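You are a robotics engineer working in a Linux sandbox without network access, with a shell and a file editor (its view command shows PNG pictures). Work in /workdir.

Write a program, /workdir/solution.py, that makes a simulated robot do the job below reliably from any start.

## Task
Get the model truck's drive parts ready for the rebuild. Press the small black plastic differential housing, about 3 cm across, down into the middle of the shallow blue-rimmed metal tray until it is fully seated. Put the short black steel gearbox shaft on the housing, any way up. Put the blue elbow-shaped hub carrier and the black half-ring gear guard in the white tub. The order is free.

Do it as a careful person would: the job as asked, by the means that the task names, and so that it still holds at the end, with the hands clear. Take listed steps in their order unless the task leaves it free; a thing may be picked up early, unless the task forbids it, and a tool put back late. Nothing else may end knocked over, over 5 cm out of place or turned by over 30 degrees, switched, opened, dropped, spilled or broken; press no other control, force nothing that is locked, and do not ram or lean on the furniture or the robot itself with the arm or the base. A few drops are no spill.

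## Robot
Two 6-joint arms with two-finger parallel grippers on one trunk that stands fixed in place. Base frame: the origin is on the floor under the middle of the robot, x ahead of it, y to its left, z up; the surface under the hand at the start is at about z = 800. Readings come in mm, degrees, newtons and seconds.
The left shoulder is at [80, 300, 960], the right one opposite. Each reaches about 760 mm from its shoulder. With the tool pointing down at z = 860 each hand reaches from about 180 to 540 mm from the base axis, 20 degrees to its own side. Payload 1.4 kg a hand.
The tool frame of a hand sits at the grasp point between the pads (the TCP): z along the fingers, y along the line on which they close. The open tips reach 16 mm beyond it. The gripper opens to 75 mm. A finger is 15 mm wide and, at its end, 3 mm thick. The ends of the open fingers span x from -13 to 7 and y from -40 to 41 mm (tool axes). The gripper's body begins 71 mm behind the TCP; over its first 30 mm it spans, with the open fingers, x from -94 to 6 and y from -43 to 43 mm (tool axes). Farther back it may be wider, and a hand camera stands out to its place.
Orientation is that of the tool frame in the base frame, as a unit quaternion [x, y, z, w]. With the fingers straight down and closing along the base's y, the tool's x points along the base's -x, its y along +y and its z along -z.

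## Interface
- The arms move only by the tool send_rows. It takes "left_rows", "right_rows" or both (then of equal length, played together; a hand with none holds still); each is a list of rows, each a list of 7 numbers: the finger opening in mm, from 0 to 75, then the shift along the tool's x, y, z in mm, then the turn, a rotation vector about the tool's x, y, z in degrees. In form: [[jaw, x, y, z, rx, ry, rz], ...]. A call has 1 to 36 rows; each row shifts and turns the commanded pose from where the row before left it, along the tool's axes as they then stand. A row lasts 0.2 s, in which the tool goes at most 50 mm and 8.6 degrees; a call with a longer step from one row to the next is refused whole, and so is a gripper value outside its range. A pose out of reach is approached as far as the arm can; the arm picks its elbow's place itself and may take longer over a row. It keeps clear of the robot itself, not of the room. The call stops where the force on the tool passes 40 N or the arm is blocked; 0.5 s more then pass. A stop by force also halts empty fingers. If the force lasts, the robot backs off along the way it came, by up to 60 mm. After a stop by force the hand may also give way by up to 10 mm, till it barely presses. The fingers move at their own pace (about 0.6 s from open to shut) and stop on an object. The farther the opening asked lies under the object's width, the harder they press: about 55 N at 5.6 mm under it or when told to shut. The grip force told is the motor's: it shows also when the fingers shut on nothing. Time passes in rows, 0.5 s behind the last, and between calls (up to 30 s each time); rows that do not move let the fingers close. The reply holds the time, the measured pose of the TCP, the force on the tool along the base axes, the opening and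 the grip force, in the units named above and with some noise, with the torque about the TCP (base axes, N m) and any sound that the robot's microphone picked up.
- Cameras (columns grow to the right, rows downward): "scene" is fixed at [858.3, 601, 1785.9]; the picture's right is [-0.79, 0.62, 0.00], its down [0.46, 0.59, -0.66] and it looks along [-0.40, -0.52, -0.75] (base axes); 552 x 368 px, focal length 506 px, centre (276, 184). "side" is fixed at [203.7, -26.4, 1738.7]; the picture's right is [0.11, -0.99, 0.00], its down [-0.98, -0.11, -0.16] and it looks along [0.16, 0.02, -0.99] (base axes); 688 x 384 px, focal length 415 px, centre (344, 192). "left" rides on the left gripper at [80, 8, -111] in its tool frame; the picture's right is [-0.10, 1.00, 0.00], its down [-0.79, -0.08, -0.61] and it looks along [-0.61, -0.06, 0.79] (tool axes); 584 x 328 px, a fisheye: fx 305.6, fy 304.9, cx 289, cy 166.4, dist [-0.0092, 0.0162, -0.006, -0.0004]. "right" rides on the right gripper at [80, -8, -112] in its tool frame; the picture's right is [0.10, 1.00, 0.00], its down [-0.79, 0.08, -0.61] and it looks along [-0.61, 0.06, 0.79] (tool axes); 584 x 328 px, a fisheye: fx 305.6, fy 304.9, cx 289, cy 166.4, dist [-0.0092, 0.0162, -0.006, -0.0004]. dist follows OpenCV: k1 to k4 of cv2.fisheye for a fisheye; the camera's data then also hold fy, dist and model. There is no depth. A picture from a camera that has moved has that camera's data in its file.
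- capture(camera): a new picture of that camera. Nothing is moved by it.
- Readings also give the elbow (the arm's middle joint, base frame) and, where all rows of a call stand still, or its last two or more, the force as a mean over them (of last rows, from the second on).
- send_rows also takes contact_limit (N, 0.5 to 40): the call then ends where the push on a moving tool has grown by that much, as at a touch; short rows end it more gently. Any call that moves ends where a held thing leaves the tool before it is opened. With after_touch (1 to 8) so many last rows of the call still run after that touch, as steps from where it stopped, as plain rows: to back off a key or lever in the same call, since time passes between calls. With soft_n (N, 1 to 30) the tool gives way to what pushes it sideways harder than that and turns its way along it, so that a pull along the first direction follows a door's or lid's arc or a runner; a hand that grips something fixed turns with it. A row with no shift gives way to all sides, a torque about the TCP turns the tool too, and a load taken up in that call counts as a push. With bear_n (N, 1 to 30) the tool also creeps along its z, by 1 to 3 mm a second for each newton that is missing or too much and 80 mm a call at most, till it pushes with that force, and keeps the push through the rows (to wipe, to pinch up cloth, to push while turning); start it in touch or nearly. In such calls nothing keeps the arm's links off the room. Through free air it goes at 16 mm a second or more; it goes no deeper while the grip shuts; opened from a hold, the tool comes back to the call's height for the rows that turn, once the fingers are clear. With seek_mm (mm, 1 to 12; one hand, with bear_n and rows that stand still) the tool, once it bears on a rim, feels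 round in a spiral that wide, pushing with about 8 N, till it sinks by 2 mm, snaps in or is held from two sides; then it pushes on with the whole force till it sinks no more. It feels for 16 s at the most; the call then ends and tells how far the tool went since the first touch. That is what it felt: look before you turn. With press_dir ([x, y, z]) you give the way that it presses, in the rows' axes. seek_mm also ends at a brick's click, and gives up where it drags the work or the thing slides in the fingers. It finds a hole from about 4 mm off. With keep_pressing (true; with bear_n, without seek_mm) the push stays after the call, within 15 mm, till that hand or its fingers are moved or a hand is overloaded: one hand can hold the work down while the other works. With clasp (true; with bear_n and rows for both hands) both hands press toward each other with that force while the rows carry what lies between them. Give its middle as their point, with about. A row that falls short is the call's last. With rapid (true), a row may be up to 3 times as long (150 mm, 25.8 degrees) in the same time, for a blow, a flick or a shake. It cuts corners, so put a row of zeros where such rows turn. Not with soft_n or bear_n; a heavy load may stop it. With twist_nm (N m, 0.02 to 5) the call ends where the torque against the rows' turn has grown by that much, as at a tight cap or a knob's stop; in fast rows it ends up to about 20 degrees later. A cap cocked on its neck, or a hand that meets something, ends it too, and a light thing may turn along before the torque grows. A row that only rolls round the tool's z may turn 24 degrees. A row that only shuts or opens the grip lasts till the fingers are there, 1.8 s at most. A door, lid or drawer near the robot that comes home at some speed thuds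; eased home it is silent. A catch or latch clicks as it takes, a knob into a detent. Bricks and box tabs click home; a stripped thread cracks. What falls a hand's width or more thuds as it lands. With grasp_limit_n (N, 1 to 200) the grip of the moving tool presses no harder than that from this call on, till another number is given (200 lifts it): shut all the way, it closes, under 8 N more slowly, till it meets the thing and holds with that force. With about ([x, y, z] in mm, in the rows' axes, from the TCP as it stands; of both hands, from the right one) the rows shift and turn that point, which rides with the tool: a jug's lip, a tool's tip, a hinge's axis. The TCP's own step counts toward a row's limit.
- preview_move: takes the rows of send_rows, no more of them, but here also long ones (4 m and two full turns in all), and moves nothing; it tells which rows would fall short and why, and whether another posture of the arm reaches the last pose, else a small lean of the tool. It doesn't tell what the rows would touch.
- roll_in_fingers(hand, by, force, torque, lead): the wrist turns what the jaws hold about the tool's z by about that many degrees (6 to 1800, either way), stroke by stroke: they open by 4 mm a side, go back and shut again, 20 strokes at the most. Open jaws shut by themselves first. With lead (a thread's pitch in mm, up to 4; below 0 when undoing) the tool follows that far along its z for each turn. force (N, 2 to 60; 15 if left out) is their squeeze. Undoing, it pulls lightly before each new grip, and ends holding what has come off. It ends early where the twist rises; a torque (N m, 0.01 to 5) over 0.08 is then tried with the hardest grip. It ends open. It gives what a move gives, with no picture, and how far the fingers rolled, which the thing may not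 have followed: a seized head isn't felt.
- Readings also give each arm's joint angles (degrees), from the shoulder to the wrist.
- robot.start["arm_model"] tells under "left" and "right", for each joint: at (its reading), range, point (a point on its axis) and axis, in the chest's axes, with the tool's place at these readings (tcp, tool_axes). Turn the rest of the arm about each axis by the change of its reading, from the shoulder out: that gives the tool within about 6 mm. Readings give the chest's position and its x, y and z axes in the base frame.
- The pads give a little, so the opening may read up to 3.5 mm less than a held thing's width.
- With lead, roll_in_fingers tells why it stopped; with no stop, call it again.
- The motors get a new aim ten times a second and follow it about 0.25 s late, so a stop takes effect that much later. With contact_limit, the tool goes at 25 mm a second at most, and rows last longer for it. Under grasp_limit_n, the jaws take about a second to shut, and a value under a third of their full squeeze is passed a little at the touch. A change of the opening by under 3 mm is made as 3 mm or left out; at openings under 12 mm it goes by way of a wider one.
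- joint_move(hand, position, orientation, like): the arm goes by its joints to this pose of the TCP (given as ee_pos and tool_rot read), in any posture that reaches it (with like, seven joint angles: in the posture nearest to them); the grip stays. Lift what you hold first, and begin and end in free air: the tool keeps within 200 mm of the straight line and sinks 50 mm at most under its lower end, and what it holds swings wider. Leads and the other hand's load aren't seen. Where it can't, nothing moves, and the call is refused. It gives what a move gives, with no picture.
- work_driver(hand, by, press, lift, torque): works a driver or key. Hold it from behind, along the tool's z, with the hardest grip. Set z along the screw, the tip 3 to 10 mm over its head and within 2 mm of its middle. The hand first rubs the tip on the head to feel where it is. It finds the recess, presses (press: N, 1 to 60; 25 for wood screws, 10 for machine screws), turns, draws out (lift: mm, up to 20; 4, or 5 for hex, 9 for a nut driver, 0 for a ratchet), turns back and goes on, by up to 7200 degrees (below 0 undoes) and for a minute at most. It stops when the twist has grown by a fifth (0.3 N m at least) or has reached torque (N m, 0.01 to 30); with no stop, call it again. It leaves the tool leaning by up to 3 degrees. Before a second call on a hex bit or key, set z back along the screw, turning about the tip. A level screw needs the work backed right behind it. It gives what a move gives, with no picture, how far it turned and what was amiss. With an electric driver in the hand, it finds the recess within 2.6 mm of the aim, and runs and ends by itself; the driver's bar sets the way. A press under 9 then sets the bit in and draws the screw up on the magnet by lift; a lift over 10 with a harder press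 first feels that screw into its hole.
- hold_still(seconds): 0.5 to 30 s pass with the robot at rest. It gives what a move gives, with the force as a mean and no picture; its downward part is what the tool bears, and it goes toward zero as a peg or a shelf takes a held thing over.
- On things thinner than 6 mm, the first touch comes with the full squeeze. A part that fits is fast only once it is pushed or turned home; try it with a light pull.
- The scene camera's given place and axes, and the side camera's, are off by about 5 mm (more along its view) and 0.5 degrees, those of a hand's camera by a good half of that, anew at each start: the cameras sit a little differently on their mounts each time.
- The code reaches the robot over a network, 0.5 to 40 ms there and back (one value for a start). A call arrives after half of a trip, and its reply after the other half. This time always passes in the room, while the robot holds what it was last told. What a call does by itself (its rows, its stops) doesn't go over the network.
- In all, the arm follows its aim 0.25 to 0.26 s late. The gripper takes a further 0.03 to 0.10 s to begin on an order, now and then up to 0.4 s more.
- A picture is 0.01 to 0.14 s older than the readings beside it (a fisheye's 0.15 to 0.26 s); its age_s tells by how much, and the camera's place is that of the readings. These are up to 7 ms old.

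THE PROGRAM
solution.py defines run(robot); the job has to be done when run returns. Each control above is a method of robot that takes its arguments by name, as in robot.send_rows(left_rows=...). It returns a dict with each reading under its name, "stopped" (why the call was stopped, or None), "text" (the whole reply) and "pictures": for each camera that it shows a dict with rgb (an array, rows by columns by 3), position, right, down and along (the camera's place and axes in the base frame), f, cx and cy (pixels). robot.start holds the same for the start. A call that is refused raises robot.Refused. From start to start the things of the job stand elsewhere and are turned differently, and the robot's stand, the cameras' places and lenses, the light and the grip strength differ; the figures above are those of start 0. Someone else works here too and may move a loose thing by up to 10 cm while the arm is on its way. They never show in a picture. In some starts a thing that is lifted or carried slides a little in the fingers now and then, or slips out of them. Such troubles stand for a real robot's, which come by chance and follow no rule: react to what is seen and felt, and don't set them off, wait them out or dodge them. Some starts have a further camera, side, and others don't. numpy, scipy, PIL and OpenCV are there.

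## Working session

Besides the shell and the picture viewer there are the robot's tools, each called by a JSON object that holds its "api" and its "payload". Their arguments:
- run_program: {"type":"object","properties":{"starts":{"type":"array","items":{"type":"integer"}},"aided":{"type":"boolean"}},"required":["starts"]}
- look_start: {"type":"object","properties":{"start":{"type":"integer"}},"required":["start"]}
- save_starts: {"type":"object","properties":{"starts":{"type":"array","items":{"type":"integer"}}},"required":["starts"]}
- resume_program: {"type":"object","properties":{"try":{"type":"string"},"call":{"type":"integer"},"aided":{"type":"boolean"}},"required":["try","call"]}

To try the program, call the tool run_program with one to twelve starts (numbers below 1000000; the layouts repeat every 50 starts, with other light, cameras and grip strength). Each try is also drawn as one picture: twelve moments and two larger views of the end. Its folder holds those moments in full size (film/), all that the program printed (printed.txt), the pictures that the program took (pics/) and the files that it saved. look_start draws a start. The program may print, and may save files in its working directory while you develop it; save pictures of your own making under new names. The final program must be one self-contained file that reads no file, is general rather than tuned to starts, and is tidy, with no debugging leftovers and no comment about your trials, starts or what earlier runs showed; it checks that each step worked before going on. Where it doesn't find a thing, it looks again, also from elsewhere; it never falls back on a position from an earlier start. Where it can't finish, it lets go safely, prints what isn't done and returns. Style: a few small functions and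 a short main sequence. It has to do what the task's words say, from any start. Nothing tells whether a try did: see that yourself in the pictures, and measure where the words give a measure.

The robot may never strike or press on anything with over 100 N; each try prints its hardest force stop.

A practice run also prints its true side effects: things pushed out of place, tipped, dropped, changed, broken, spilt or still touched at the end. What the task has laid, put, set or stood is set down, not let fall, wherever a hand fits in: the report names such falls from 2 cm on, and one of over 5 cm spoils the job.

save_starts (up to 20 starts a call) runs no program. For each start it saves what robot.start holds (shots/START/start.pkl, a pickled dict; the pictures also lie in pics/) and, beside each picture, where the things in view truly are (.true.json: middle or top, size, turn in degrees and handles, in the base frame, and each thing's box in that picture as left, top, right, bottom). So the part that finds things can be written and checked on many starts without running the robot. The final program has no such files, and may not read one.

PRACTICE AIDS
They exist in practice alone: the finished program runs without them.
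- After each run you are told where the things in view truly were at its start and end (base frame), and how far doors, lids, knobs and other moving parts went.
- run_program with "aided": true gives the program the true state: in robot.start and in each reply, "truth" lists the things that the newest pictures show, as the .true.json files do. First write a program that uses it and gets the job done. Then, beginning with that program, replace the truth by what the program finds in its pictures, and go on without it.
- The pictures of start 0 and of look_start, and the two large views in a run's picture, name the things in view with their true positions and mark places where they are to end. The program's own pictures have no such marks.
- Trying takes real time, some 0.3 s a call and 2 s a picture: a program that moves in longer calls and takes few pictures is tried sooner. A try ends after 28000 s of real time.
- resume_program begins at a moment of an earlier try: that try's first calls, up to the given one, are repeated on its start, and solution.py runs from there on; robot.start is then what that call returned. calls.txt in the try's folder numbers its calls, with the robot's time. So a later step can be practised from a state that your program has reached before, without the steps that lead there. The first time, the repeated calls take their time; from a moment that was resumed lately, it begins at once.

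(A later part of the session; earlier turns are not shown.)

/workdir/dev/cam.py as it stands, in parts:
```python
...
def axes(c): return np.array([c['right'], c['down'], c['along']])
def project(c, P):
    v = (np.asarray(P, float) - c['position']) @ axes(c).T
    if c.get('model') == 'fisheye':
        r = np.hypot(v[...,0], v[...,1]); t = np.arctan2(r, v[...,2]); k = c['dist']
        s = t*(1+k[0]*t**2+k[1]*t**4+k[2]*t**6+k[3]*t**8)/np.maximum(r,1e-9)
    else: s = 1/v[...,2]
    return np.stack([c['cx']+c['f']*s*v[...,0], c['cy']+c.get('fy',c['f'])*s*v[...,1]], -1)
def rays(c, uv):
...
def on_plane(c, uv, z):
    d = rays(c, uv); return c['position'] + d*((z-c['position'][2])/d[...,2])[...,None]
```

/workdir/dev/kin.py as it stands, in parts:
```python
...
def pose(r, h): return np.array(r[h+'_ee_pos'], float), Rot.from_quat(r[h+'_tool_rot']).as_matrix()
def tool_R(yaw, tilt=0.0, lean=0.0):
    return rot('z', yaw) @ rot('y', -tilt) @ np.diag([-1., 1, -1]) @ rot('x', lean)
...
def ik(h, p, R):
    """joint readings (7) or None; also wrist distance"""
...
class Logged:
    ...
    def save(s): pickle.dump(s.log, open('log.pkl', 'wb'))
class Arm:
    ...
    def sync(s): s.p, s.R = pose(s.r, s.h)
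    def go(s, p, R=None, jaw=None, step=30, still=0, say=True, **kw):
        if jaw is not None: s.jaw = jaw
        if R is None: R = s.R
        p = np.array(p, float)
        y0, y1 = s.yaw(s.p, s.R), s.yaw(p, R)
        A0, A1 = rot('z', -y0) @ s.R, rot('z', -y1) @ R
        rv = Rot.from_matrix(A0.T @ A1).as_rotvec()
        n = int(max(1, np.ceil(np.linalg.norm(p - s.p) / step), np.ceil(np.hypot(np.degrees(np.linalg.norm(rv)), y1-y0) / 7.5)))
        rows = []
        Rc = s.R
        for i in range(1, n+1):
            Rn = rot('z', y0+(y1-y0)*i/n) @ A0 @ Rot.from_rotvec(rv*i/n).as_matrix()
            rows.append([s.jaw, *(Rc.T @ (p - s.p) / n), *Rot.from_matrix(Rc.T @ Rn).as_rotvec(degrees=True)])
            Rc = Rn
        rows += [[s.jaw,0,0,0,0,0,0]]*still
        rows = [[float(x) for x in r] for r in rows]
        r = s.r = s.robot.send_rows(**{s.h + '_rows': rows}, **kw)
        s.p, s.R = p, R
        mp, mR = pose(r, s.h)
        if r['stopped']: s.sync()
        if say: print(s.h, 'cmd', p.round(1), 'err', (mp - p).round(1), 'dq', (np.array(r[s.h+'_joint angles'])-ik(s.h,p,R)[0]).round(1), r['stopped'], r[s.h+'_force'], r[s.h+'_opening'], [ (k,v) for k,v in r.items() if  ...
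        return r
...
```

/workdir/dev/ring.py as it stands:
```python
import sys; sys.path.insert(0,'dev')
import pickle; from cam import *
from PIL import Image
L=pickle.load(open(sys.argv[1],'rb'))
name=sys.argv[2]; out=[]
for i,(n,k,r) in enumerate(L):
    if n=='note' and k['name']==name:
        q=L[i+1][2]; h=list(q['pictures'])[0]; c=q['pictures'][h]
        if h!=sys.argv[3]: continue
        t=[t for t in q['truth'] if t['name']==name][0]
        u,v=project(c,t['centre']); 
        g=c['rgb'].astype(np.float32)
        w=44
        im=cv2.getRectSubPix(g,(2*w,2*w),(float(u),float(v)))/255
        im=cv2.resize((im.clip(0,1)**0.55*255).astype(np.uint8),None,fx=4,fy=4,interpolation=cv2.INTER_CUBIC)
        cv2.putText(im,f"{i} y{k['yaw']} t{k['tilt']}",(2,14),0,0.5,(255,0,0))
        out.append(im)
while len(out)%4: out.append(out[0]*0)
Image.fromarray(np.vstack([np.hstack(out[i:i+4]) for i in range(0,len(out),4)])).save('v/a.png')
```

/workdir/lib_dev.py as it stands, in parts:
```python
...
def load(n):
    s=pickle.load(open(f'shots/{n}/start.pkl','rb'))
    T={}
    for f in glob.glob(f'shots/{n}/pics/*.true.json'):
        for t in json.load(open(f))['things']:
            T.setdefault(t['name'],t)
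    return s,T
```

View /workdir/v/a.png

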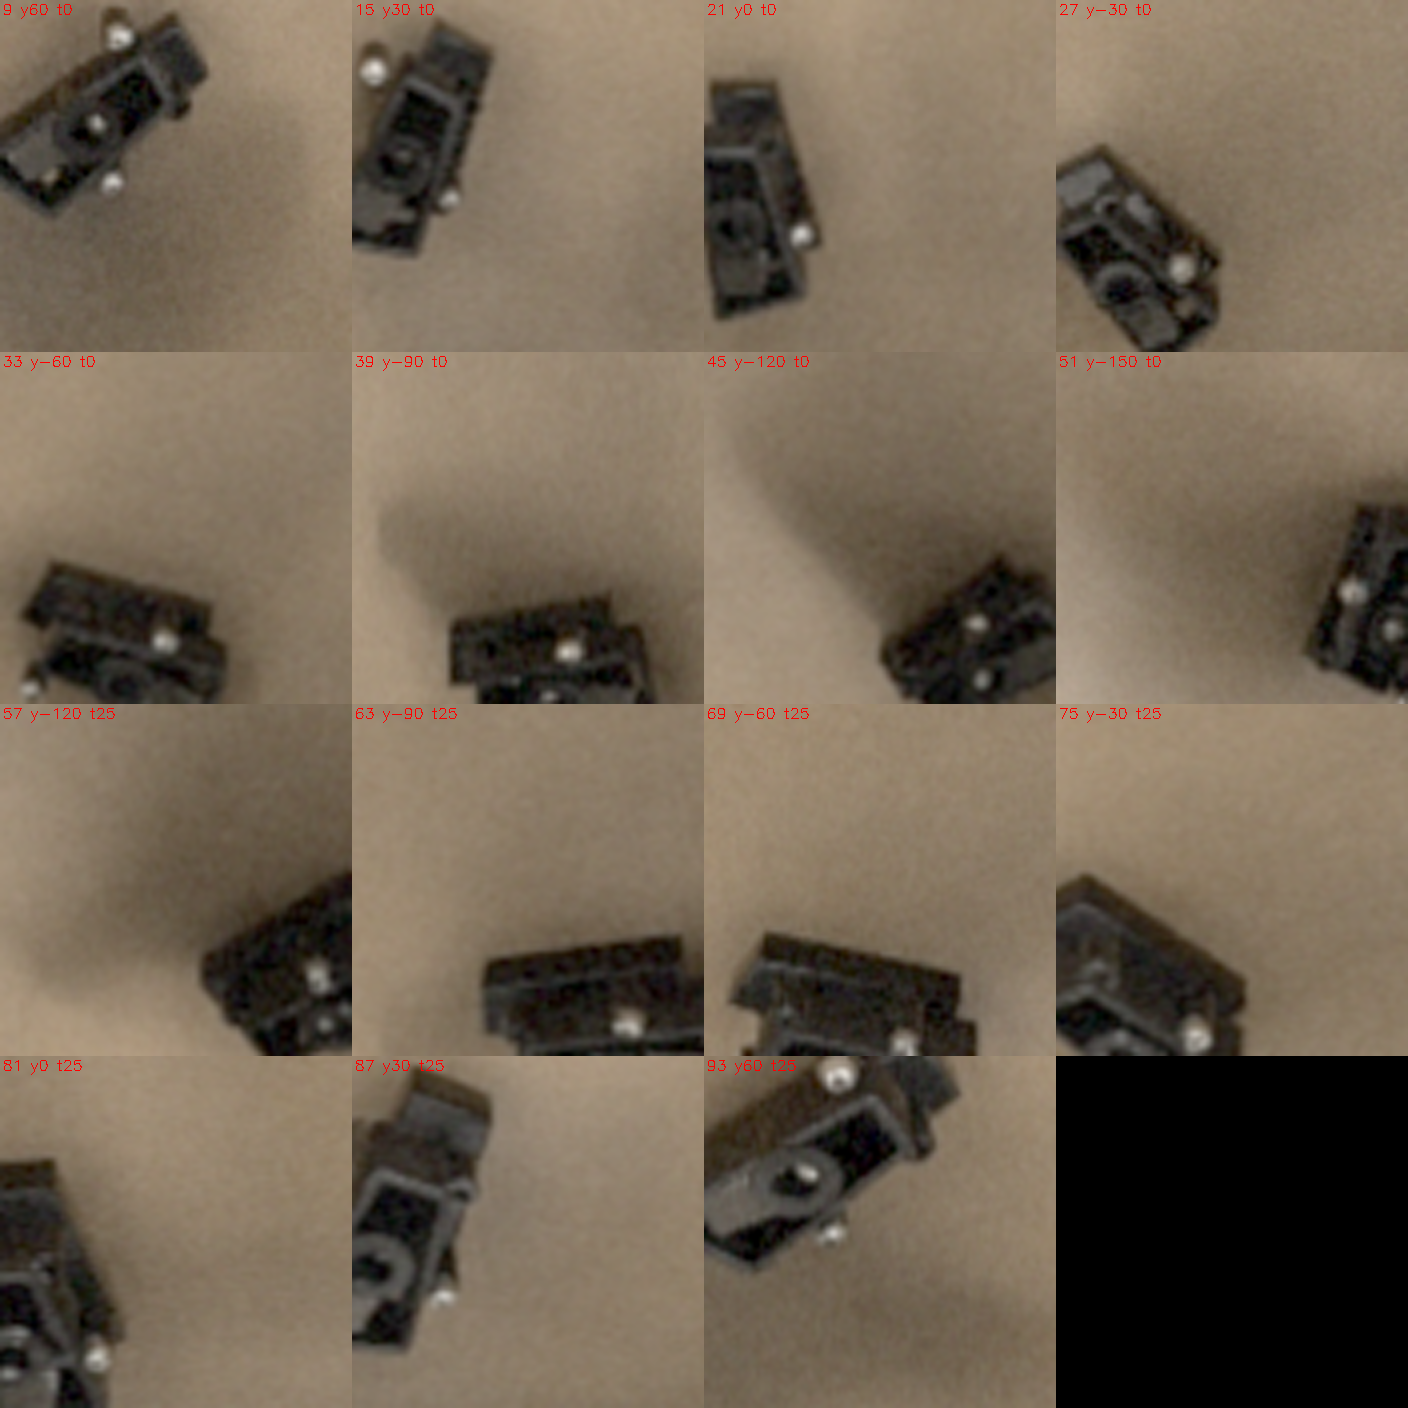

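```bash
cd /workdir; python3 - <<'E'
s=open('dev/ring.py').read()
s=s.replace("        w=44\n","""        w=44
        gr=cv2.GaussianBlur(g[...,0],(0,0),1.0); m=(gr<0.45*np.median(gr[:120,200:380])).astype(np.uint8)
        m=cv2.morphologyEx(m,cv2.MORPH_CLOSE,np.ones((5,5)))
        nn,lab,st,ce=cv2.connectedComponentsWithStats(m)
        j=min([j for j in range(1,nn) if 100<st[j,4]<4000],key=lambda j:np.hypot(ce[j,0]-u,ce[j,1]-v))
        u,v=st[j,0]+st[j,2]/2,st[j,1]+st[j,3]/2
        print(i,(on_plane(c,[u,v],806)-t['centre']).round(1))
""")
open('dev/ring.py','w').write(s)
E
python3 dev/ring.py runs/005_start9/log.pkl 'differential housing' left
```

```text
9 [ 9.  -8.1  0. ]
15 [  2.1 -16.8   0. ]
21 [  2.4 -19.    0. ]
27 [  2.9 -21.    0. ]
33 [  4.1 -22.9   0. ]
39 [  4.4 -29.    0. ]
45 [ -0.1 -24.3   0. ]
51 [ -0.7 -24.    0. ]
57 [  6.7 -23.9   0. ]
63 [  8.8 -27.4   0. ]
69 [  8.9 -28.4   0. ]
75 [ 10.  -24.4   0. ]
81 [  9.2 -20.3   0. ]
87 [  2.8 -15.3   0. ]
93 [ -1.7 -15.6   0. ]
```

View /workdir/v/a.png

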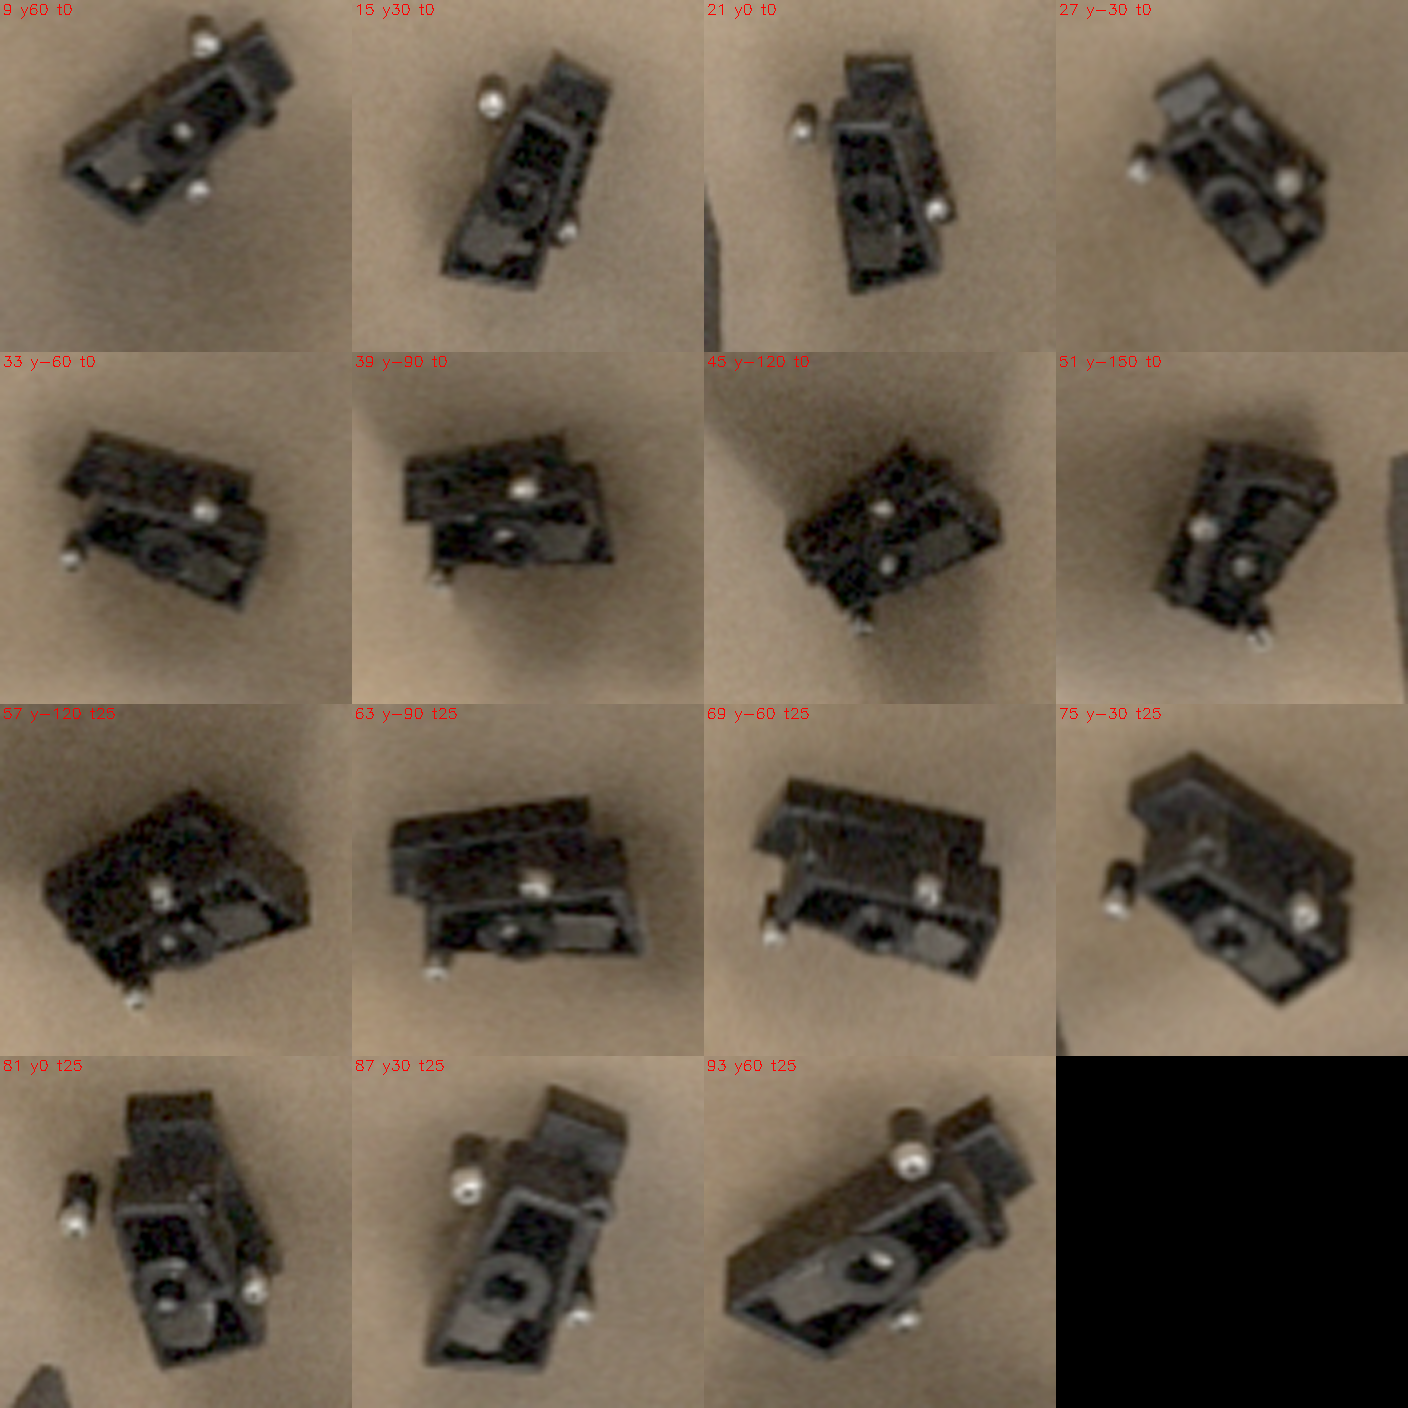

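```bash
cd /workdir; cat > dev/calfit.py <<'E'
import sys; sys.path.insert(0,'dev')
import pickle; from cam import *; from kin import *
from scipy.optimize import least_squares
L=pickle.load(open(sys.argv[1],'rb')); h=sys.argv[2]
m=L[0][2]['arm_model'][h]
obs=[]; last=L[0][2]
for i,(n,k,r) in enumerate(L):
    if n=='send_rows': last=r
    if n=='capture' and k['camera']==h:
        c=r['pictures'][h]; g=c['rgb'].astype(np.float32)
        gr=cv2.GaussianBlur(g[...,0],(0,0),1.0); bg=cv2.medianBlur(c['rgb'][...,0].copy(),101).astype(np.float32)
        mk=(gr<0.55*np.maximum(bg,80)).astype(np.uint8)
        mk=cv2.morphologyEx(mk,cv2.MORPH_CLOSE,np.ones((7,7)))
        nn,lab,st,ce=cv2.connectedComponentsWithStats(mk)
        J=[j for j in range(1,nn) if 60<st[j,4]<6000 and st[j,0]>0 and st[j,1]>0 and st[j,0]+st[j,2]<584 and st[j,1]+st[j,3]<328]
        p,R=pose(last,h)
        for t in r['truth']:
            if t['name'] in ('differential housing','blue hub carrier','gear guard') and J:
                W=on_plane(c,ce[J],t['centre'][2]); d=np.linalg.norm(W-t['centre'],axis=1)
                if d.min()<40 and np.linalg.norm(c['position']-t['centre'])<330:
                    obs.append((i,np.array(last[h+'_joint angles']),p,R,c,t['name'],np.array(t['centre']),ce[J[d.argmin()]]))
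print(len(obs))
names=sorted({o[5] for o in obs})
def corrected(x,o):
    i,q,p,R,c,n,P,uv=o
    dq=np.r_[x[0],x[1],0,x[2:6]]
    p0,R0=fk(m,q); p1,R1=fk(m,q+dq)
    D=R1@R0.T
    M=R@Rot.from_rotvec(np.radians(x[6:9])).as_matrix()@R.T
    cc=dict(c); cc['position']=p1+D@(c['position']+R@x[9:12]-p0)
    for a in ('right','down','along'): cc[a]=D@M@c[a]
    return cc,p1-p0,np.degrees(Rot.from_matrix(D).as_rotvec())
def res(x,pri=True):
    out=[]
    for o in obs:
        cc=corrected(x,o)[0]; j=names.index(o[5])
        P=o[6]+x[12+3*j:15+3*j]
        d=rays(cc,o[7]); v=P-cc['position']; out.append(np.cross(d,v))
    out=np.ravel(out)
    return np.r_[out,x[:6]/5,x[6:9]/.3,x[9:12]/2,x[12:]/2] if pri else out.reshape(-1,3)
s=least_squares(res,np.zeros(12+3*len(names)),loss='soft_l1')
np.set_printoptions(suppress=True,linewidth=200)
print(s.x.round(2)); print(np.sqrt(np.diag(np.linalg.inv(s.jac.T@s.jac))).round(2))
for o,e in zip(obs,res(s.x,False)): print(o[0],o[5][-7:],np.linalg.norm(e).round(1),[v.round(1) for v in corrected(s.x,o)[1:]])
E
python3 dev/calfit.py runs/005_start9/log.pkl left
```

```text
24
[-2.    0.41  0.23  2.78 -0.21  3.39 -0.11 -0.17 -0.   -0.31 -0.28  0.32  1.02 -1.3  -1.33 -1.88 -0.1   0.4  -1.73  1.67  0.99]
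[0.33 0.69 0.84 0.8  0.54 0.67 0.26 0.3  0.29 1.36 1.03 1.63 2.01 2.07 2.06 1.7  1.5  1.47 2.21 2.08 1.86]
2 housing 0.9 [array([-4.7, 16.9, -1.3]), array([1.8, 2.9, 5.4])]
2 carrier 0.7 [array([-4.7, 16.9, -1.3]), array([1.8, 2.9, 5.4])]
4 housing 0.6 [array([-4.7, 16.9, -1.3]), array([1.8, 2.9, 5.4])]
4 carrier 1.8 [array([-4.7, 16.9, -1.3]), array([1.8, 2.9, 5.4])]
10 housing 3.2 [array([-1.8, 16.9, -3.5]), array([1.5, 3.1, 5.4])]
16 housing 0.8 [array([-2.6, 16. , -2.4]), array([1.5, 3.1, 5.4])]
22 housing 1.0 [array([-3.8, 15.8, -1.5]), array([1.7, 3. , 5.4])]
28 housing 0.5 [array([-4.9, 16.6, -1.2]), array([1.8, 2.9, 5.4])]
34 housing 1.1 [array([-5.8, 18. , -1.2]), array([1.9, 2.8, 5.4])]
34 carrier 0.7 [array([-5.8, 18. , -1.2]), array([1.9, 2.8, 5.4])]
40 housing 1.7 [array([-5.9, 19.8, -1.9]), array([2. , 2.8, 5.4])]
46 housing 0.5 [array([-5.5, 21.6, -3.2]), array([2. , 2.8, 5.4])]
46 r guard 0.3 [array([-5.5, 21.6, -3.2]), array([2. , 2.8, 5.4])]
52 housing 2.5 [array([-4.6, 22.7, -4.4]), array([2. , 2.8, 5.4])]
58 housing 4.8 [array([-5.8, 20. , -3.5]), array([2.4, 4.2, 5.1])]
58 carrier 1.7 [array([-5.8, 20. , -3.5]), array([2.4, 4.2, 5.1])]
64 housing 3.1 [array([-5.9, 19. , -5.2]), array([1.7, 4.4, 5. ])]
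70 housing 1.2 [array([-5.5, 18.1, -6.4]), array([1. , 4.2, 5. ])]
70 carrier 0.7 [array([-5.5, 18.1, -6.4]), array([1. , 4.2, 5. ])]
76 housing 1.0 [array([-4.6, 17.6, -6.8]), array([0.5, 3.6, 5. ])]
82 housing 0.9 [array([-3.7, 17.5, -6.3]), array([0.4, 2.9, 5. ])]
88 housing 0.6 [array([-2.7, 18.1, -5.1]), array([0.6, 2.2, 5.1])]
94 housing 1.7 [array([-2. , 18.9, -3.3]), array([1.2, 1.6, 5.1])]
94 r guard 0.7 [array([-2. , 18.9, -3.3]), array([1.2, 1.6, 5.1])]
```

```bash
cd /workdir; cat > solution.py <<'E'
import sys; sys.path.insert(0,'/workdir/dev')
from kin import *
def run(robot):
    robot = Logged(robot)
    def ok(h,p,R):
        q,d = ik(h,p,R)
        return d<495 and abs(q[6])<105 and abs(q[4])<80 and abs(q[5]-90)<80
    rng = np.random.default_rng(1)
    h='left'; A = Arm(robot, h)
    A.go(A.p+[0,0,80])
    n=0
    while n<70:
        p = np.array([rng.uniform(330,640), rng.uniform(60,380), rng.uniform(925,1020)])
        if p[1]>250: p[2]+=40
        az = np.degrees(np.arctan2(p[1]-300,p[0]-60))
        R = tool_R(az+rng.uniform(-70,70), rng.uniform(0,40), rng.uniform(-10,10))
        mid=(p+A.p)/2
        if not ok(h,p,R) or np.linalg.norm(p-A.p)>170: continue
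        r=A.go(p,R,still=2,say=False)
        if 'out of reach' in r['text']: A.sync()
        robot.capture(camera=h); n+=1
    robot.save()
E
```

```text
(no output)
```

{"api": "run_program", "payload": {"starts": [9], "aided": true}}

```text
start 9: the program ran to its end; ended at 174 s after 141 calls; force stops 0; side effects: none; picture: runs/006_start9/film.png
truly, at the start (base frame, mm): differential housing middle [409.0, 58.0, 806.0], turned 49.0 degrees; blue parts tray top [624.0, 33.0, 802.0], turned 58.0 degrees; gearbox shaft middle [421.0, -85.0, 805.0], turned -177.0 degrees; blue hub carrier middle [286.0, -82.0, 808.0], turned -21.0 degrees; screw tub middle [521.0, -105.0, 834.0], turned -91.0 degrees; gear guard middle [517.0, 50.0, 810.0], turned -84.0 degrees; 8 mm socket screw middle [565.0, 324.0, 804.0], turned -90.0 degrees; swollen battery pack middle [575.0, -300.0, 815.0], turned -85.0 degrees; front right wheel hub middle [567.0, 409.0, 854.0], turned to 0.0 degrees (shut 0.0, open 360.0); wire offcut middle [580.0, 265.0, 804.0], turned -90.0 degrees; outer pack socket middle [626.0, 308.0, 806.0], turned -16.0 degrees; wire offcut middle [620.0, 246.0, 804.0], turned -90.0 degrees; black battery lead middle [643.0, 386.0, 852.0]; red battery lead middle [649.0, 384.0, 853.0]; slanted shim middle [675.0, 360.0, 804.0], turned -108.0 degrees; wide wedge shim middle [681.0, 343.0, 804.0], turned -90.0 degrees
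truly, at the end (base frame, mm): differential housing middle [409.0, 58.0, 806.0], turned 49.0 degrees; blue parts tray top [624.0, 33.0, 802.0], turned 58.0 degrees; gearbox shaft middle [421.0, -85.0, 805.0], turned -177.0 degrees; blue hub carrier middle [286.0, -82.0, 808.0], turned -21.0 degrees; screw tub middle [521.0, -105.0, 834.0], turned -91.0 degrees; gear guard middle [517.0, 50.0, 810.0], turned -84.0 degrees; swollen battery pack middle [575.0, -300.0, 815.0], turned -85.0 degrees; wire offcut middle [580.0, 265.0, 804.0], turned -90.0 degrees; 8 mm socket screw middle [565.0, 324.0, 804.0], turned -90.0 degrees; front right wheel hub middle [567.0, 409.0, 854.0], turned to 0.0 degrees (shut 0.0, open 360.0); wire offcut middle [620.0, 246.0, 804.0], turned -90.0 degrees; outer pack socket middle [626.0, 308.0, 806.0], turned -16.0 degrees; black battery lead middle [643.0, 386.0, 852.0]; red battery lead middle [649.0, 384.0, 853.0]; wide wedge shim middle [681.0, 343.0, 804.0], turned -90.0 degrees; slanted shim middle [675.0, 360.0, 804.0], turned -108.0 degrees
truly, parts that move: front right wheel hub turns from 0 (shut) to 360 (open) degrees: 0 at the start, 0 to 0 on the way, 0 at the end; steering wheel turns from -35 (shut) to 35 (open) degrees: -0 at the start, -0 to -0 on the way, -0 at the end; front outer door latch turns from 0 (shut) to 90 (open) degrees: 0 at the start, 0 to 0 on the way, 0 at the end
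left cmd [397.6 301.4 966. ] err [-0.1  0.9 -6.7] dq [-0.2  0.7  0.   0.6 -0.6 -0.   0. ] None [-1.8, -0.9, -2.6] 74.9 []
```

```bash
cd /workdir; cat > dev/sfm1.py <<'E'
import sys; sys.path.insert(0,'dev')
import pickle; from cam import *; from kin import *
L=pickle.load(open(sys.argv[1],'rb')); h=sys.argv[2]
m=L[0][2]['arm_model'][h]
V=[]; last=L[0][2]; prev=last
for i,(n,k,r) in enumerate(L):
    if n=='send_rows': prev,last=last,r
    if n=='capture' and k['camera']==h: V.append(dict(c=r['pictures'][h],q=np.array(last[h+'_joint angles']),qprev=np.array(prev[h+'_joint angles']),pose=pose(last,h),f=last[h+'_force']))
mx=np.percentile([v['c']['rgb'].max(2) for v in V],85,axis=0)
free=cv2.erode((mx>95).astype(np.uint8),np.ones((9,9)))
cv2.imwrite('v/free.png',free*255)
sift=cv2.SIFT_create(contrastThreshold=0.02)
x0=np.array([-2,.4,0,.23,2.78,-.21,3.39])
for v in V:
    g=cv2.cvtColor(v['c']['rgb'],cv2.COLOR_RGB2GRAY)
    g=(255*(g/255.)**0.7).astype(np.uint8)
    kp,de=sift.detectAndCompute(g,free)
    v['uv']=np.array([k.pt for k in kp])-0.25; de=np.sqrt(de/de.sum(1,keepdims=True)); v['de']=de
    p0,R0=fk(m,v['q']); p1,R1=fk(m,v['q']+x0); D=R1@R0.T
    v['o']=p1+D@(v['c']['position']-p0); v['d']=rays(v['c'],v['uv'])@D.T
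M=[]
for a in range(len(V)):
    for b in range(a):
        A,B=V[a],V[b]
        S=A['de']@B['de'].T; j=S.argmax(1); s=np.sort(S,1)[:,-2:]; d=np.sqrt(2-2*s.clip(0,1))
        ok=(d[:,1]<0.75*d[:,0])&(S.argmax(0)[j]==np.arange(len(j)))
        ia=np.where(ok)[0]; ib=j[ok]
        n=np.cross(A['d'][ia],B['d'][ib]); nn=np.linalg.norm(n,axis=1)+1e-9; t=B['o']-A['o']
        gap=np.abs(n@t)/nn; ta=np.einsum('ij,ij->i',np.cross(t,B['d'][ib]),n)/nn**2
        P=A['o']+A['d'][ia]*ta[:,None]
        ok=(gap<0.025*ta+2)&(ta>60)&(ta<800)&(P[:,2]>780)
        if ok.sum()>=8: M+=[(a,x,b,y) for x,y in zip(ia[ok],ib[ok])]
par={}
def f(x):
    while par.setdefault(x,x)!=x: x=par[x]
    return x
for a,x,b,y in M: par[f((a,x))]=f((b,y))
T={}
for k in list(par): T.setdefault(f(k),[]).append(k)
T=[t for t in T.values() if len(t)>=4 and len({a for a,_ in t})==len(t)]
print(len(M),len(T),sum(map(len,T)),np.bincount([a for t in T for a,_ in t],minlength=len(V)))
for v in V: v['c']={k:x for k,x in v['c'].items() if k!='rgb'}; del v['de']
pickle.dump((m,V,T),open('v/sfm.pkl','wb'))
E
python3 dev/sfm1.py runs/006_start9/log.pkl left
cat > dev/sfm2.py <<'E'
import sys; sys.path.insert(0,'dev')
import pickle; from cam import *; from kin import *
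from scipy.optimize import least_squares
np.set_printoptions(suppress=True,linewidth=200)
m,V,T=pickle.load(open('v/sfm.pkl','rb'))
vi=np.array([a for t in T for a,_ in t]); ti=np.array([j for j,t in enumerate(T) for _ in t])
UV=np.array([V[a]['uv'][x] for t in T for a,x in t])
I=[0,1,3,4,5,6]
def links(q):
    R=np.eye(3); t=np.zeros(3); A=[];P=[]
    for a,p,q0,qq in zip(m['axis'],m['point'],m['at'],q):
        a=np.array(a);p=np.array(p)
        if not a.any(): continue
        A.append(R@a);P.append(R@p+t)
        Rj=Rot.from_rotvec(a/np.linalg.norm(a)*np.radians(qq-q0)).as_matrix(); t=t+R@(p-Rj@p); R=R@Rj
    return np.array(A),np.array(P),R@np.array(m['tcp'])+t
for v in V:
    A,P,tcp=links(v['q'])
    cms=[(P[1]+P[2])/2,(P[2]+P[3])/2,P[4],P[5]*.7+tcp*.3]; ms=[1.2,1.0,.4,.9]; first=[1,2,3,5]
    v['tau']=np.array([sum(mm*9.81*np.cross(c-P[j],[0,0,-1])@A[j]/1000 for c,mm,f in zip(cms,ms,first) if f>=j) for j in range(6)])
    v['dir']=np.tanh((v['q']-v['qprev'])[I]/1.0)
    v['fk']=fk(m,v['q'])
TAU=np.array([v['tau'] for v in V]); print('tau',TAU.mean(0).round(2),TAU.std(0).round(2))
Q=np.array([v['q'][I] for v in V]); print(Q.std(0))
cam0=dict(V[0]['c'],position=np.zeros(3),right=[1,0,0],down=[0,1,0],along=[0,0,1])
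w=np.ones(len(vi))
def model(x,mode):
    o=[];Rc=[]
    for k,v in enumerate(V):
        dq=x[:6].copy()
        if 's' in mode: dq+=x[16:22]*(v['tau']-TAU.mean(0))
        if 'b' in mode: dq+=x[22:28]*v['dir']
        if 'g' in mode: dq+=x[28:34]*np.radians(v['q'][I]-Q.mean(0))
        q=v['q'].copy(); q[I]+=dq
        p0,R0=v['fk']; p1,R1=fk(m,q); D=R1@R0.T; R=v['pose'][1]
        M=R@Rot.from_rotvec(np.radians(x[6:9])).as_matrix()@R.T
        o.append(p1+D@(v['c']['position']+R@x[9:12]-p0)); Rc.append(D@M@axes(v['c']).T)
    return np.array(o),np.array(Rc)
def resid(o,Rc,x):
    c=dict(cam0); c['f']=cam0['f']*(1+x[12]/100); c['fy']=cam0['fy']*(1+x[12]/100); c['cx']+=x[13]; c['cy']+=x[14]; c['dist']=cam0['dist']+[x[15]/100,0,0,0]
    d=np.einsum('nij,nj->ni',Rc[vi],rays(c,UV)); O=o[vi]
    Pm=(np.eye(3)-d[:,:,None]*d[:,None,:])*w[:,None,None]
    A=np.zeros((len(T),3,3)); b=np.zeros((len(T),3)); np.add.at(A,ti,Pm); np.add.at(b,ti,np.einsum('nij,nj->ni',Pm,O))
    X=np.linalg.solve(A+1e-7*np.eye(3),b[...,None])[...,0]
    v=X[ti]-O; v/=np.linalg.norm(v,axis=1,keepdims=True)
    return np.cross(d,v)*305,X
pri=np.r_[[5]*6,[.3]*3,[2]*3,1,2,2,1,[3]*6,[1]*6,[2]*6]
x=np.zeros(34); x[:6]=[-2,.4,.23,2.78,-.21,3.39]
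for mode in ['','','s','b','sb','sbg']:
    f=lambda x: np.r_[(resid(*model(x,mode),x)[0]*w[:,None]).ravel(),x/pri*2,(x[0]+2)*100]
    s=least_squares(f,x,loss='soft_l1',max_nfev=12); x=s.x
    e,X=resid(*model(x,mode),x); e=np.linalg.norm(e,axis=1); w=1/(1+(e/4)**4)+1e-4
    print(mode,'med px',np.median(e).round(2),np.percentile(e,90).round(2),'off',x[:6].round(2),'cam',x[6:16].round(2),'\n   sag',x[16:22].round(2),'back',x[22:28].round(2),'gain',x[28:].round(2), 'z', np.percentile(X[:,2],[5,15,25,50]).round(1))
pickle.dump((x,model(x,mode),w),open('v/sfm2.pkl','wb'))
E
time python3 dev/sfm2.py
```

```text
94478 1664 14172 [127 201 201 228  94 155 145 284 198 133 109 150 270 178 171 273 205 205
 241 157 207 148 271 118 383 140 235 236 189 136 224 199 323 210 347 279
 137 202 185 136 242 117 259 186 182 191 223 188  96 120 218 166  62 293
 251 229 220 278 193 338 273 257 295 145 159 177 283 138 114 249]
tau [0.   6.79 4.96 0.54 0.   0.  ] [0.   1.17 0.23 0.24 0.14 0.01]
[13.94064598  9.78755103 13.76804938 12.83848495 18.27915625 37.786687  ]
 med px 1.27 3.57 off [-2.01 -1.13 -0.27  6.68 -0.45  4.4 ] cam [-0.32  0.72 -0.07 11.92  1.73 -2.19  2.34 -0.19 -9.99 -0.79] 
   sag [0. 0. 0. 0. 0. 0.] back [0. 0. 0. 0. 0. 0.] gain [0. 0. 0. 0. 0. 0.] z [813.  818.5 827.  861.2]
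 med px 1.11 2.95 off [-2.   -0.49  0.28  5.89 -0.4   4.35] cam [-0.29  0.42 -0.08  2.26  0.54  1.7   0.22 -0.04 -5.15 -0.27] 
   sag [0. 0. 0. 0. 0. 0.] back [0. 0. 0. 0. 0. 0.] gain [0. 0. 0. 0. 0. 0.] z [807.  812.1 817.9 850.3]
s med px 1.07 2.71 off [-2.   -0.42  0.78  5.88 -0.39  4.4 ] cam [-0.33 -0.24 -0.07 -1.29  0.18  2.07  0.37  0.53  1.46 -0.09] 
   sag [-0.    0.08  0.18  0.2   1.   -4.1 ] back [0. 0. 0. 0. 0. 0.] gain [0. 0. 0. 0. 0. 0.] z [799.3 805.2 810.1 840.3]
b med px 0.76 2.27 off [-2.   -0.08 -0.09  5.95 -0.38  4.23] cam [-0.25  0.42 -0.14  1.13  0.74  2.76  0.01  0.32 -4.96 -0.16] 
   sag [ 0. -0.  0. -0. -0.  0.] back [-0.15 -0.02  0.01 -0.03 -0.06 -0.03] gain [0. 0. 0. 0. 0. 0.] z [806.7 810.6 816.6 847.9]
sb med px 0.74 2.23 off [-2.    0.19  0.11  5.92 -0.38  4.25] cam [-0.29 -0.11 -0.17 -0.5   0.65  3.07  0.32  0.92 -0.1  -0.1 ] 
   sag [ 0.    0.05  0.09  0.31  0.78 -2.27] back [-0.16 -0.02  0.01 -0.02 -0.06 -0.05] gain [0. 0. 0. 0. 0. 0.] z [799.3 804.2 809.6 839. ]
sbg med px 0.74 2.21 off [-2.   -0.09  0.33  5.99 -0.38  4.27] cam [-0.3  -0.14 -0.16 -1.04  0.69  2.71  0.28  0.97  0.1  -0.1 ] 
   sag [ 0.    0.11 -0.03  0.18  0.72 -2.  ] back [-0.16 -0.01  0.01 -0.02 -0.06 -0.05] gain [ 0.04 -0.59 -0.26 -0.32 -0.01  0.02] z [801.1 806.  811.4 840.5]
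real	0m27.564s
user	0m35.166s
sys	0m0.156s
```

```bash
cd /workdir; cat > dev/sfm3.py <<'E'
exec(open('dev/sfm2.py').read().split("pri=np.r_")[0])
x,(o,Rc),w=pickle.load(open('v/sfm2.pkl','rb'))
o0,Rc0=o.copy(),Rc.copy()
c=dict(cam0)
x[12:16]=0
import scipy.sparse as sp, scipy.sparse.linalg as spl
e,X=resid(o,Rc,x)
dc=rays(c,UV); n=len(V)
def skew(v): 
    z=0*v[:,0]; return np.stack([np.stack([z,-v[:,2],v[:,1]],1),np.stack([v[:,2],z,-v[:,0]],1),np.stack([-v[:,1],v[:,0],z],1)],1)
for it in range(15):
    d=np.einsum('nij,nj->ni',Rc[vi],dc); v=X[ti]-o[vi]; r=np.linalg.norm(v,axis=1); u=v/r[:,None]
    e=(u-d)*305; en=np.linalg.norm(e,axis=1); ww=1/np.sqrt(1+(en/1.0)**2)*(en<6)
    JX=(np.eye(3)-u[:,:,None]*u[:,None,:])/r[:,None,None]*305; JR=skew(d)*305
    N=len(vi); rows=np.repeat(np.arange(3*N).reshape(N,3,1),9,2)
    cols=np.concatenate([6*vi[:,None]+np.arange(6),6*n+3*ti[:,None]+np.arange(3)],1)[:,None,:].repeat(3,1)
    J=sp.csr_matrix(((np.concatenate([-JX,JR,JX],2)*ww[:,None,None]).ravel(),(rows.ravel(),cols.ravel())))
    pw=np.r_[np.tile([1/4]*3+[57/1.]*3,n),np.full(3*len(T),1e-3)]
    pe=np.r_[np.c_[o-o0,Rot.from_matrix(Rc@Rc0.transpose(0,2,1)).as_rotvec()].ravel(),np.zeros(3*len(T))]
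    dx=spl.spsolve((J.T@J+sp.diags(pw**2)).tocsc(),-J.T@(e*ww[:,None]).ravel()-pw**2*pe)
    D=dx[:6*n].reshape(n,6); o=o+D[:,:3]; Rc=Rot.from_rotvec(D[:,3:]).as_matrix()@Rc; X=X+dx[6*n:].reshape(-1,3)
print(np.median(en),np.percentile(en,90))
pickle.dump((o,Rc,X),open('v/sfm3.pkl','wb'))
dp=o-o0; dr=np.degrees(Rot.from_matrix(Rc@Rc0.transpose(0,2,1)).as_rotvec()); print(dp.std(0),dr.std(0))
# per-view joint errors
DQ=[]
for k,v in enumerate(V):
    def f(dq):
        q=v['q'].copy(); q[I]+=dq
        p0,R0=v['fk']; p1,R1=fk(m,q); D=R1@R0.T; R=v['pose'][1]
        M=R@Rot.from_rotvec(np.radians(x[6:9])).as_matrix()@R.T
        return np.r_[p1+D@(v['c']['position']+R@x[9:12]-p0)-o[k], 200*Rot.from_matrix(D@M@axes(v['c']).T@Rc[k].T).as_rotvec()]
    DQ.append(least_squares(f,x[:6]).x)
DQ=np.array(DQ); print(DQ.mean(0),DQ.std(0))
DIR=np.array([v['dir'] for v in V])
from PIL import Image, ImageDraw
im=Image.new('RGB',(1500,600),'white'); dd=ImageDraw.Draw(im)
for j in range(6):
    for row,xx in enumerate((TAU[:,j],Q[:,j])):
        xx=(xx-xx.min())/(np.ptp(xx)+1e-9)
        dd.rectangle([250*j,300*row,250*j+249,300*row+299],outline='gray')
        for a,b,s in zip(xx,DQ[:,j]-DQ[:,j].mean(),DIR[:,j]):
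            px,py=250*j+10+230*a,300*row+150-150*b; dd.ellipse([px-2,py-2,px+2,py+2],fill='red' if s>0 else 'blue')
im.save('v/a.png')
E
python3 dev/sfm3.py
```

```text
tau [0.   6.79 4.96 0.54 0.   0.  ] [0.   1.17 0.23 0.24 0.14 0.01]
[13.94064598  9.78755103 13.76804938 12.83848495 18.27915625 37.786687  ]
0.4761031448559566 2.163021281448173
[0.51025268 0.55397545 0.64309115] [0.07220145 0.09242508 0.07192943]
[-1.9822683  -0.08780613  0.33498123  5.96893849 -0.37293445  4.23618597] [0.18837722 0.14677157 0.29581174 0.21756016 0.17830755 0.12140884]
```

View /workdir/v/a.png

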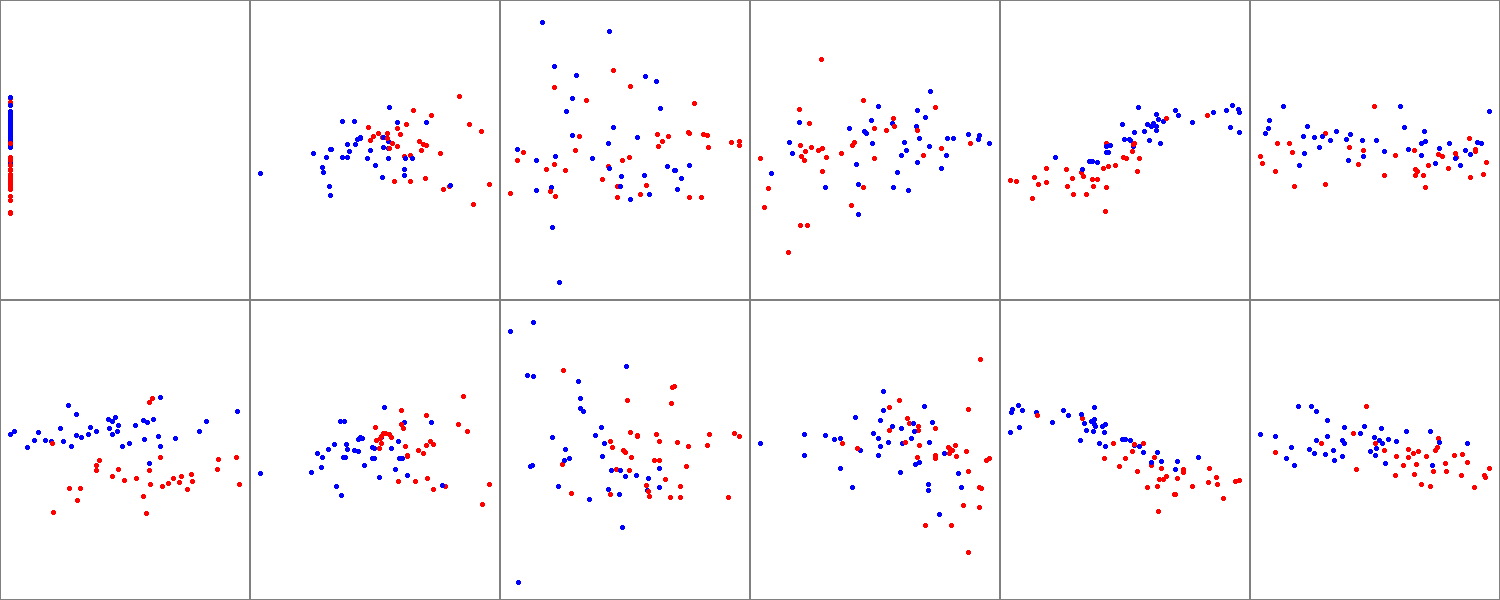

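```bash
cd /workdir
cat > /tmp/chk.py <<'E'
exec(open('dev/calfit.py').read().split("s=least_squares")[0])
np.set_printoptions(suppress=True,linewidth=200)
x=np.zeros(21); x[:12]=[-2,-.09,.33,5.97,-.37,4.24,-.3,-.14,-.16,-1.04,.69,2.71]
for o in obs:
    cc,dp,dr=corrected(x,o); print(o[0],o[5][-7:],(on_plane(cc,o[7],o[6][2])-o[6]).round(1),dp.round(1),dr.round(1))
E
python3 /tmp/chk.py runs/005_start9/log.pkl left; cp dev/calfit.py /tmp/; python3 dev/calfit.py runs/006_start9/log.pkl left | head -3
```

```text
24
2 housing [-14.4   7.5   0. ] [-16.2  23.1   5.1] [3.3 5.3 6.3]
2 carrier [-10.9   3.    0. ] [-16.2  23.1   5.1] [3.3 5.3 6.3]
4 housing [-13.   8.   0.] [-16.2  23.1   5.1] [3.3 5.3 6.3]
4 carrier [-8.3  3.1  0. ] [-16.2  23.1   5.1] [3.3 5.3 6.3]
10 housing [-13.7  11.3   0. ] [-12.8  22.2   0.4] [2.8 5.5 6.3]
16 housing [-14.6   8.    0. ] [-13.7  21.1   2.6] [2.9 5.5 6.3]
22 housing [-13.1   7.3   0. ] [-14.9  21.1   4.6] [3.1 5.4 6.3]
28 housing [-12.2   6.8   0. ] [-16.1  22.4   5.3] [3.3 5.3 6.3]
34 housing [-12.3   5.1   0. ] [-16.9  24.4   5.3] [3.5 5.1 6.3]
34 carrier [-8.8  0.9  0. ] [-16.9  24.4   5.3] [3.5 5.1 6.3]
40 housing [-11.9   4.1   0. ] [-17.   27.    3.8] [3.7 5.  6.3]
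46 housing [-13.5   7.    0. ] [-16.5  29.4   1.2] [3.8 5.  6.3]
46 r guard [-13.3  12.    0. ] [-16.5  29.4   1.2] [3.8 5.  6.3]
52 housing [-12.8   9.8   0. ] [-15.5  30.7  -1.3] [3.7 5.  6.3]
58 housing [-12.2  10.5   0. ] [-17.7  26.6   0.5] [4.  6.9 5.9]
58 carrier [-8.4  1.1  0. ] [-17.7  26.6   0.5] [4.  6.9 5.9]
64 housing [-10.7   5.7   0. ] [-17.9  25.4  -2.9] [3.2 7.2 5.8]
70 housing [-12.4   4.8   0. ] [-17.2  24.2  -5.3] [2.3 6.9 5.8]
70 carrier [-8.4  1.8  0. ] [-17.2  24.2  -5.3] [2.3 6.9 5.8]
76 housing [-11.8   6.2   0. ] [-16.   23.5  -6.2] [1.8 6.1 5.8]
82 housing [-11.6   7.2   0. ] [-14.7  23.6  -5.1] [1.6 5.2 5.8]
88 housing [-12.9   9.3   0. ] [-13.4  24.4  -2.8] [1.9 4.3 5.8]
94 housing [-14.2  11.6   0. ] [-12.4  25.5   0.8] [2.6 3.6 5.9]
94 r guard [-15.4  12.6   0. ] [-12.4  25.5   0.8] [2.6 3.6 5.9]
21
[-1.67 -0.28  0.1   4.53 -0.64  4.19 -0.07  0.13 -0.08 -0.75  1.45  1.   -4.22 -0.15  3.61 -1.35  2.92  0.03]
[0.44 0.79 0.84 0.68 0.38 0.5  0.26 0.26 0.31 1.52 1.77 1.6  2.32 1.76 2.48 2.33 2.63 1.93]
```

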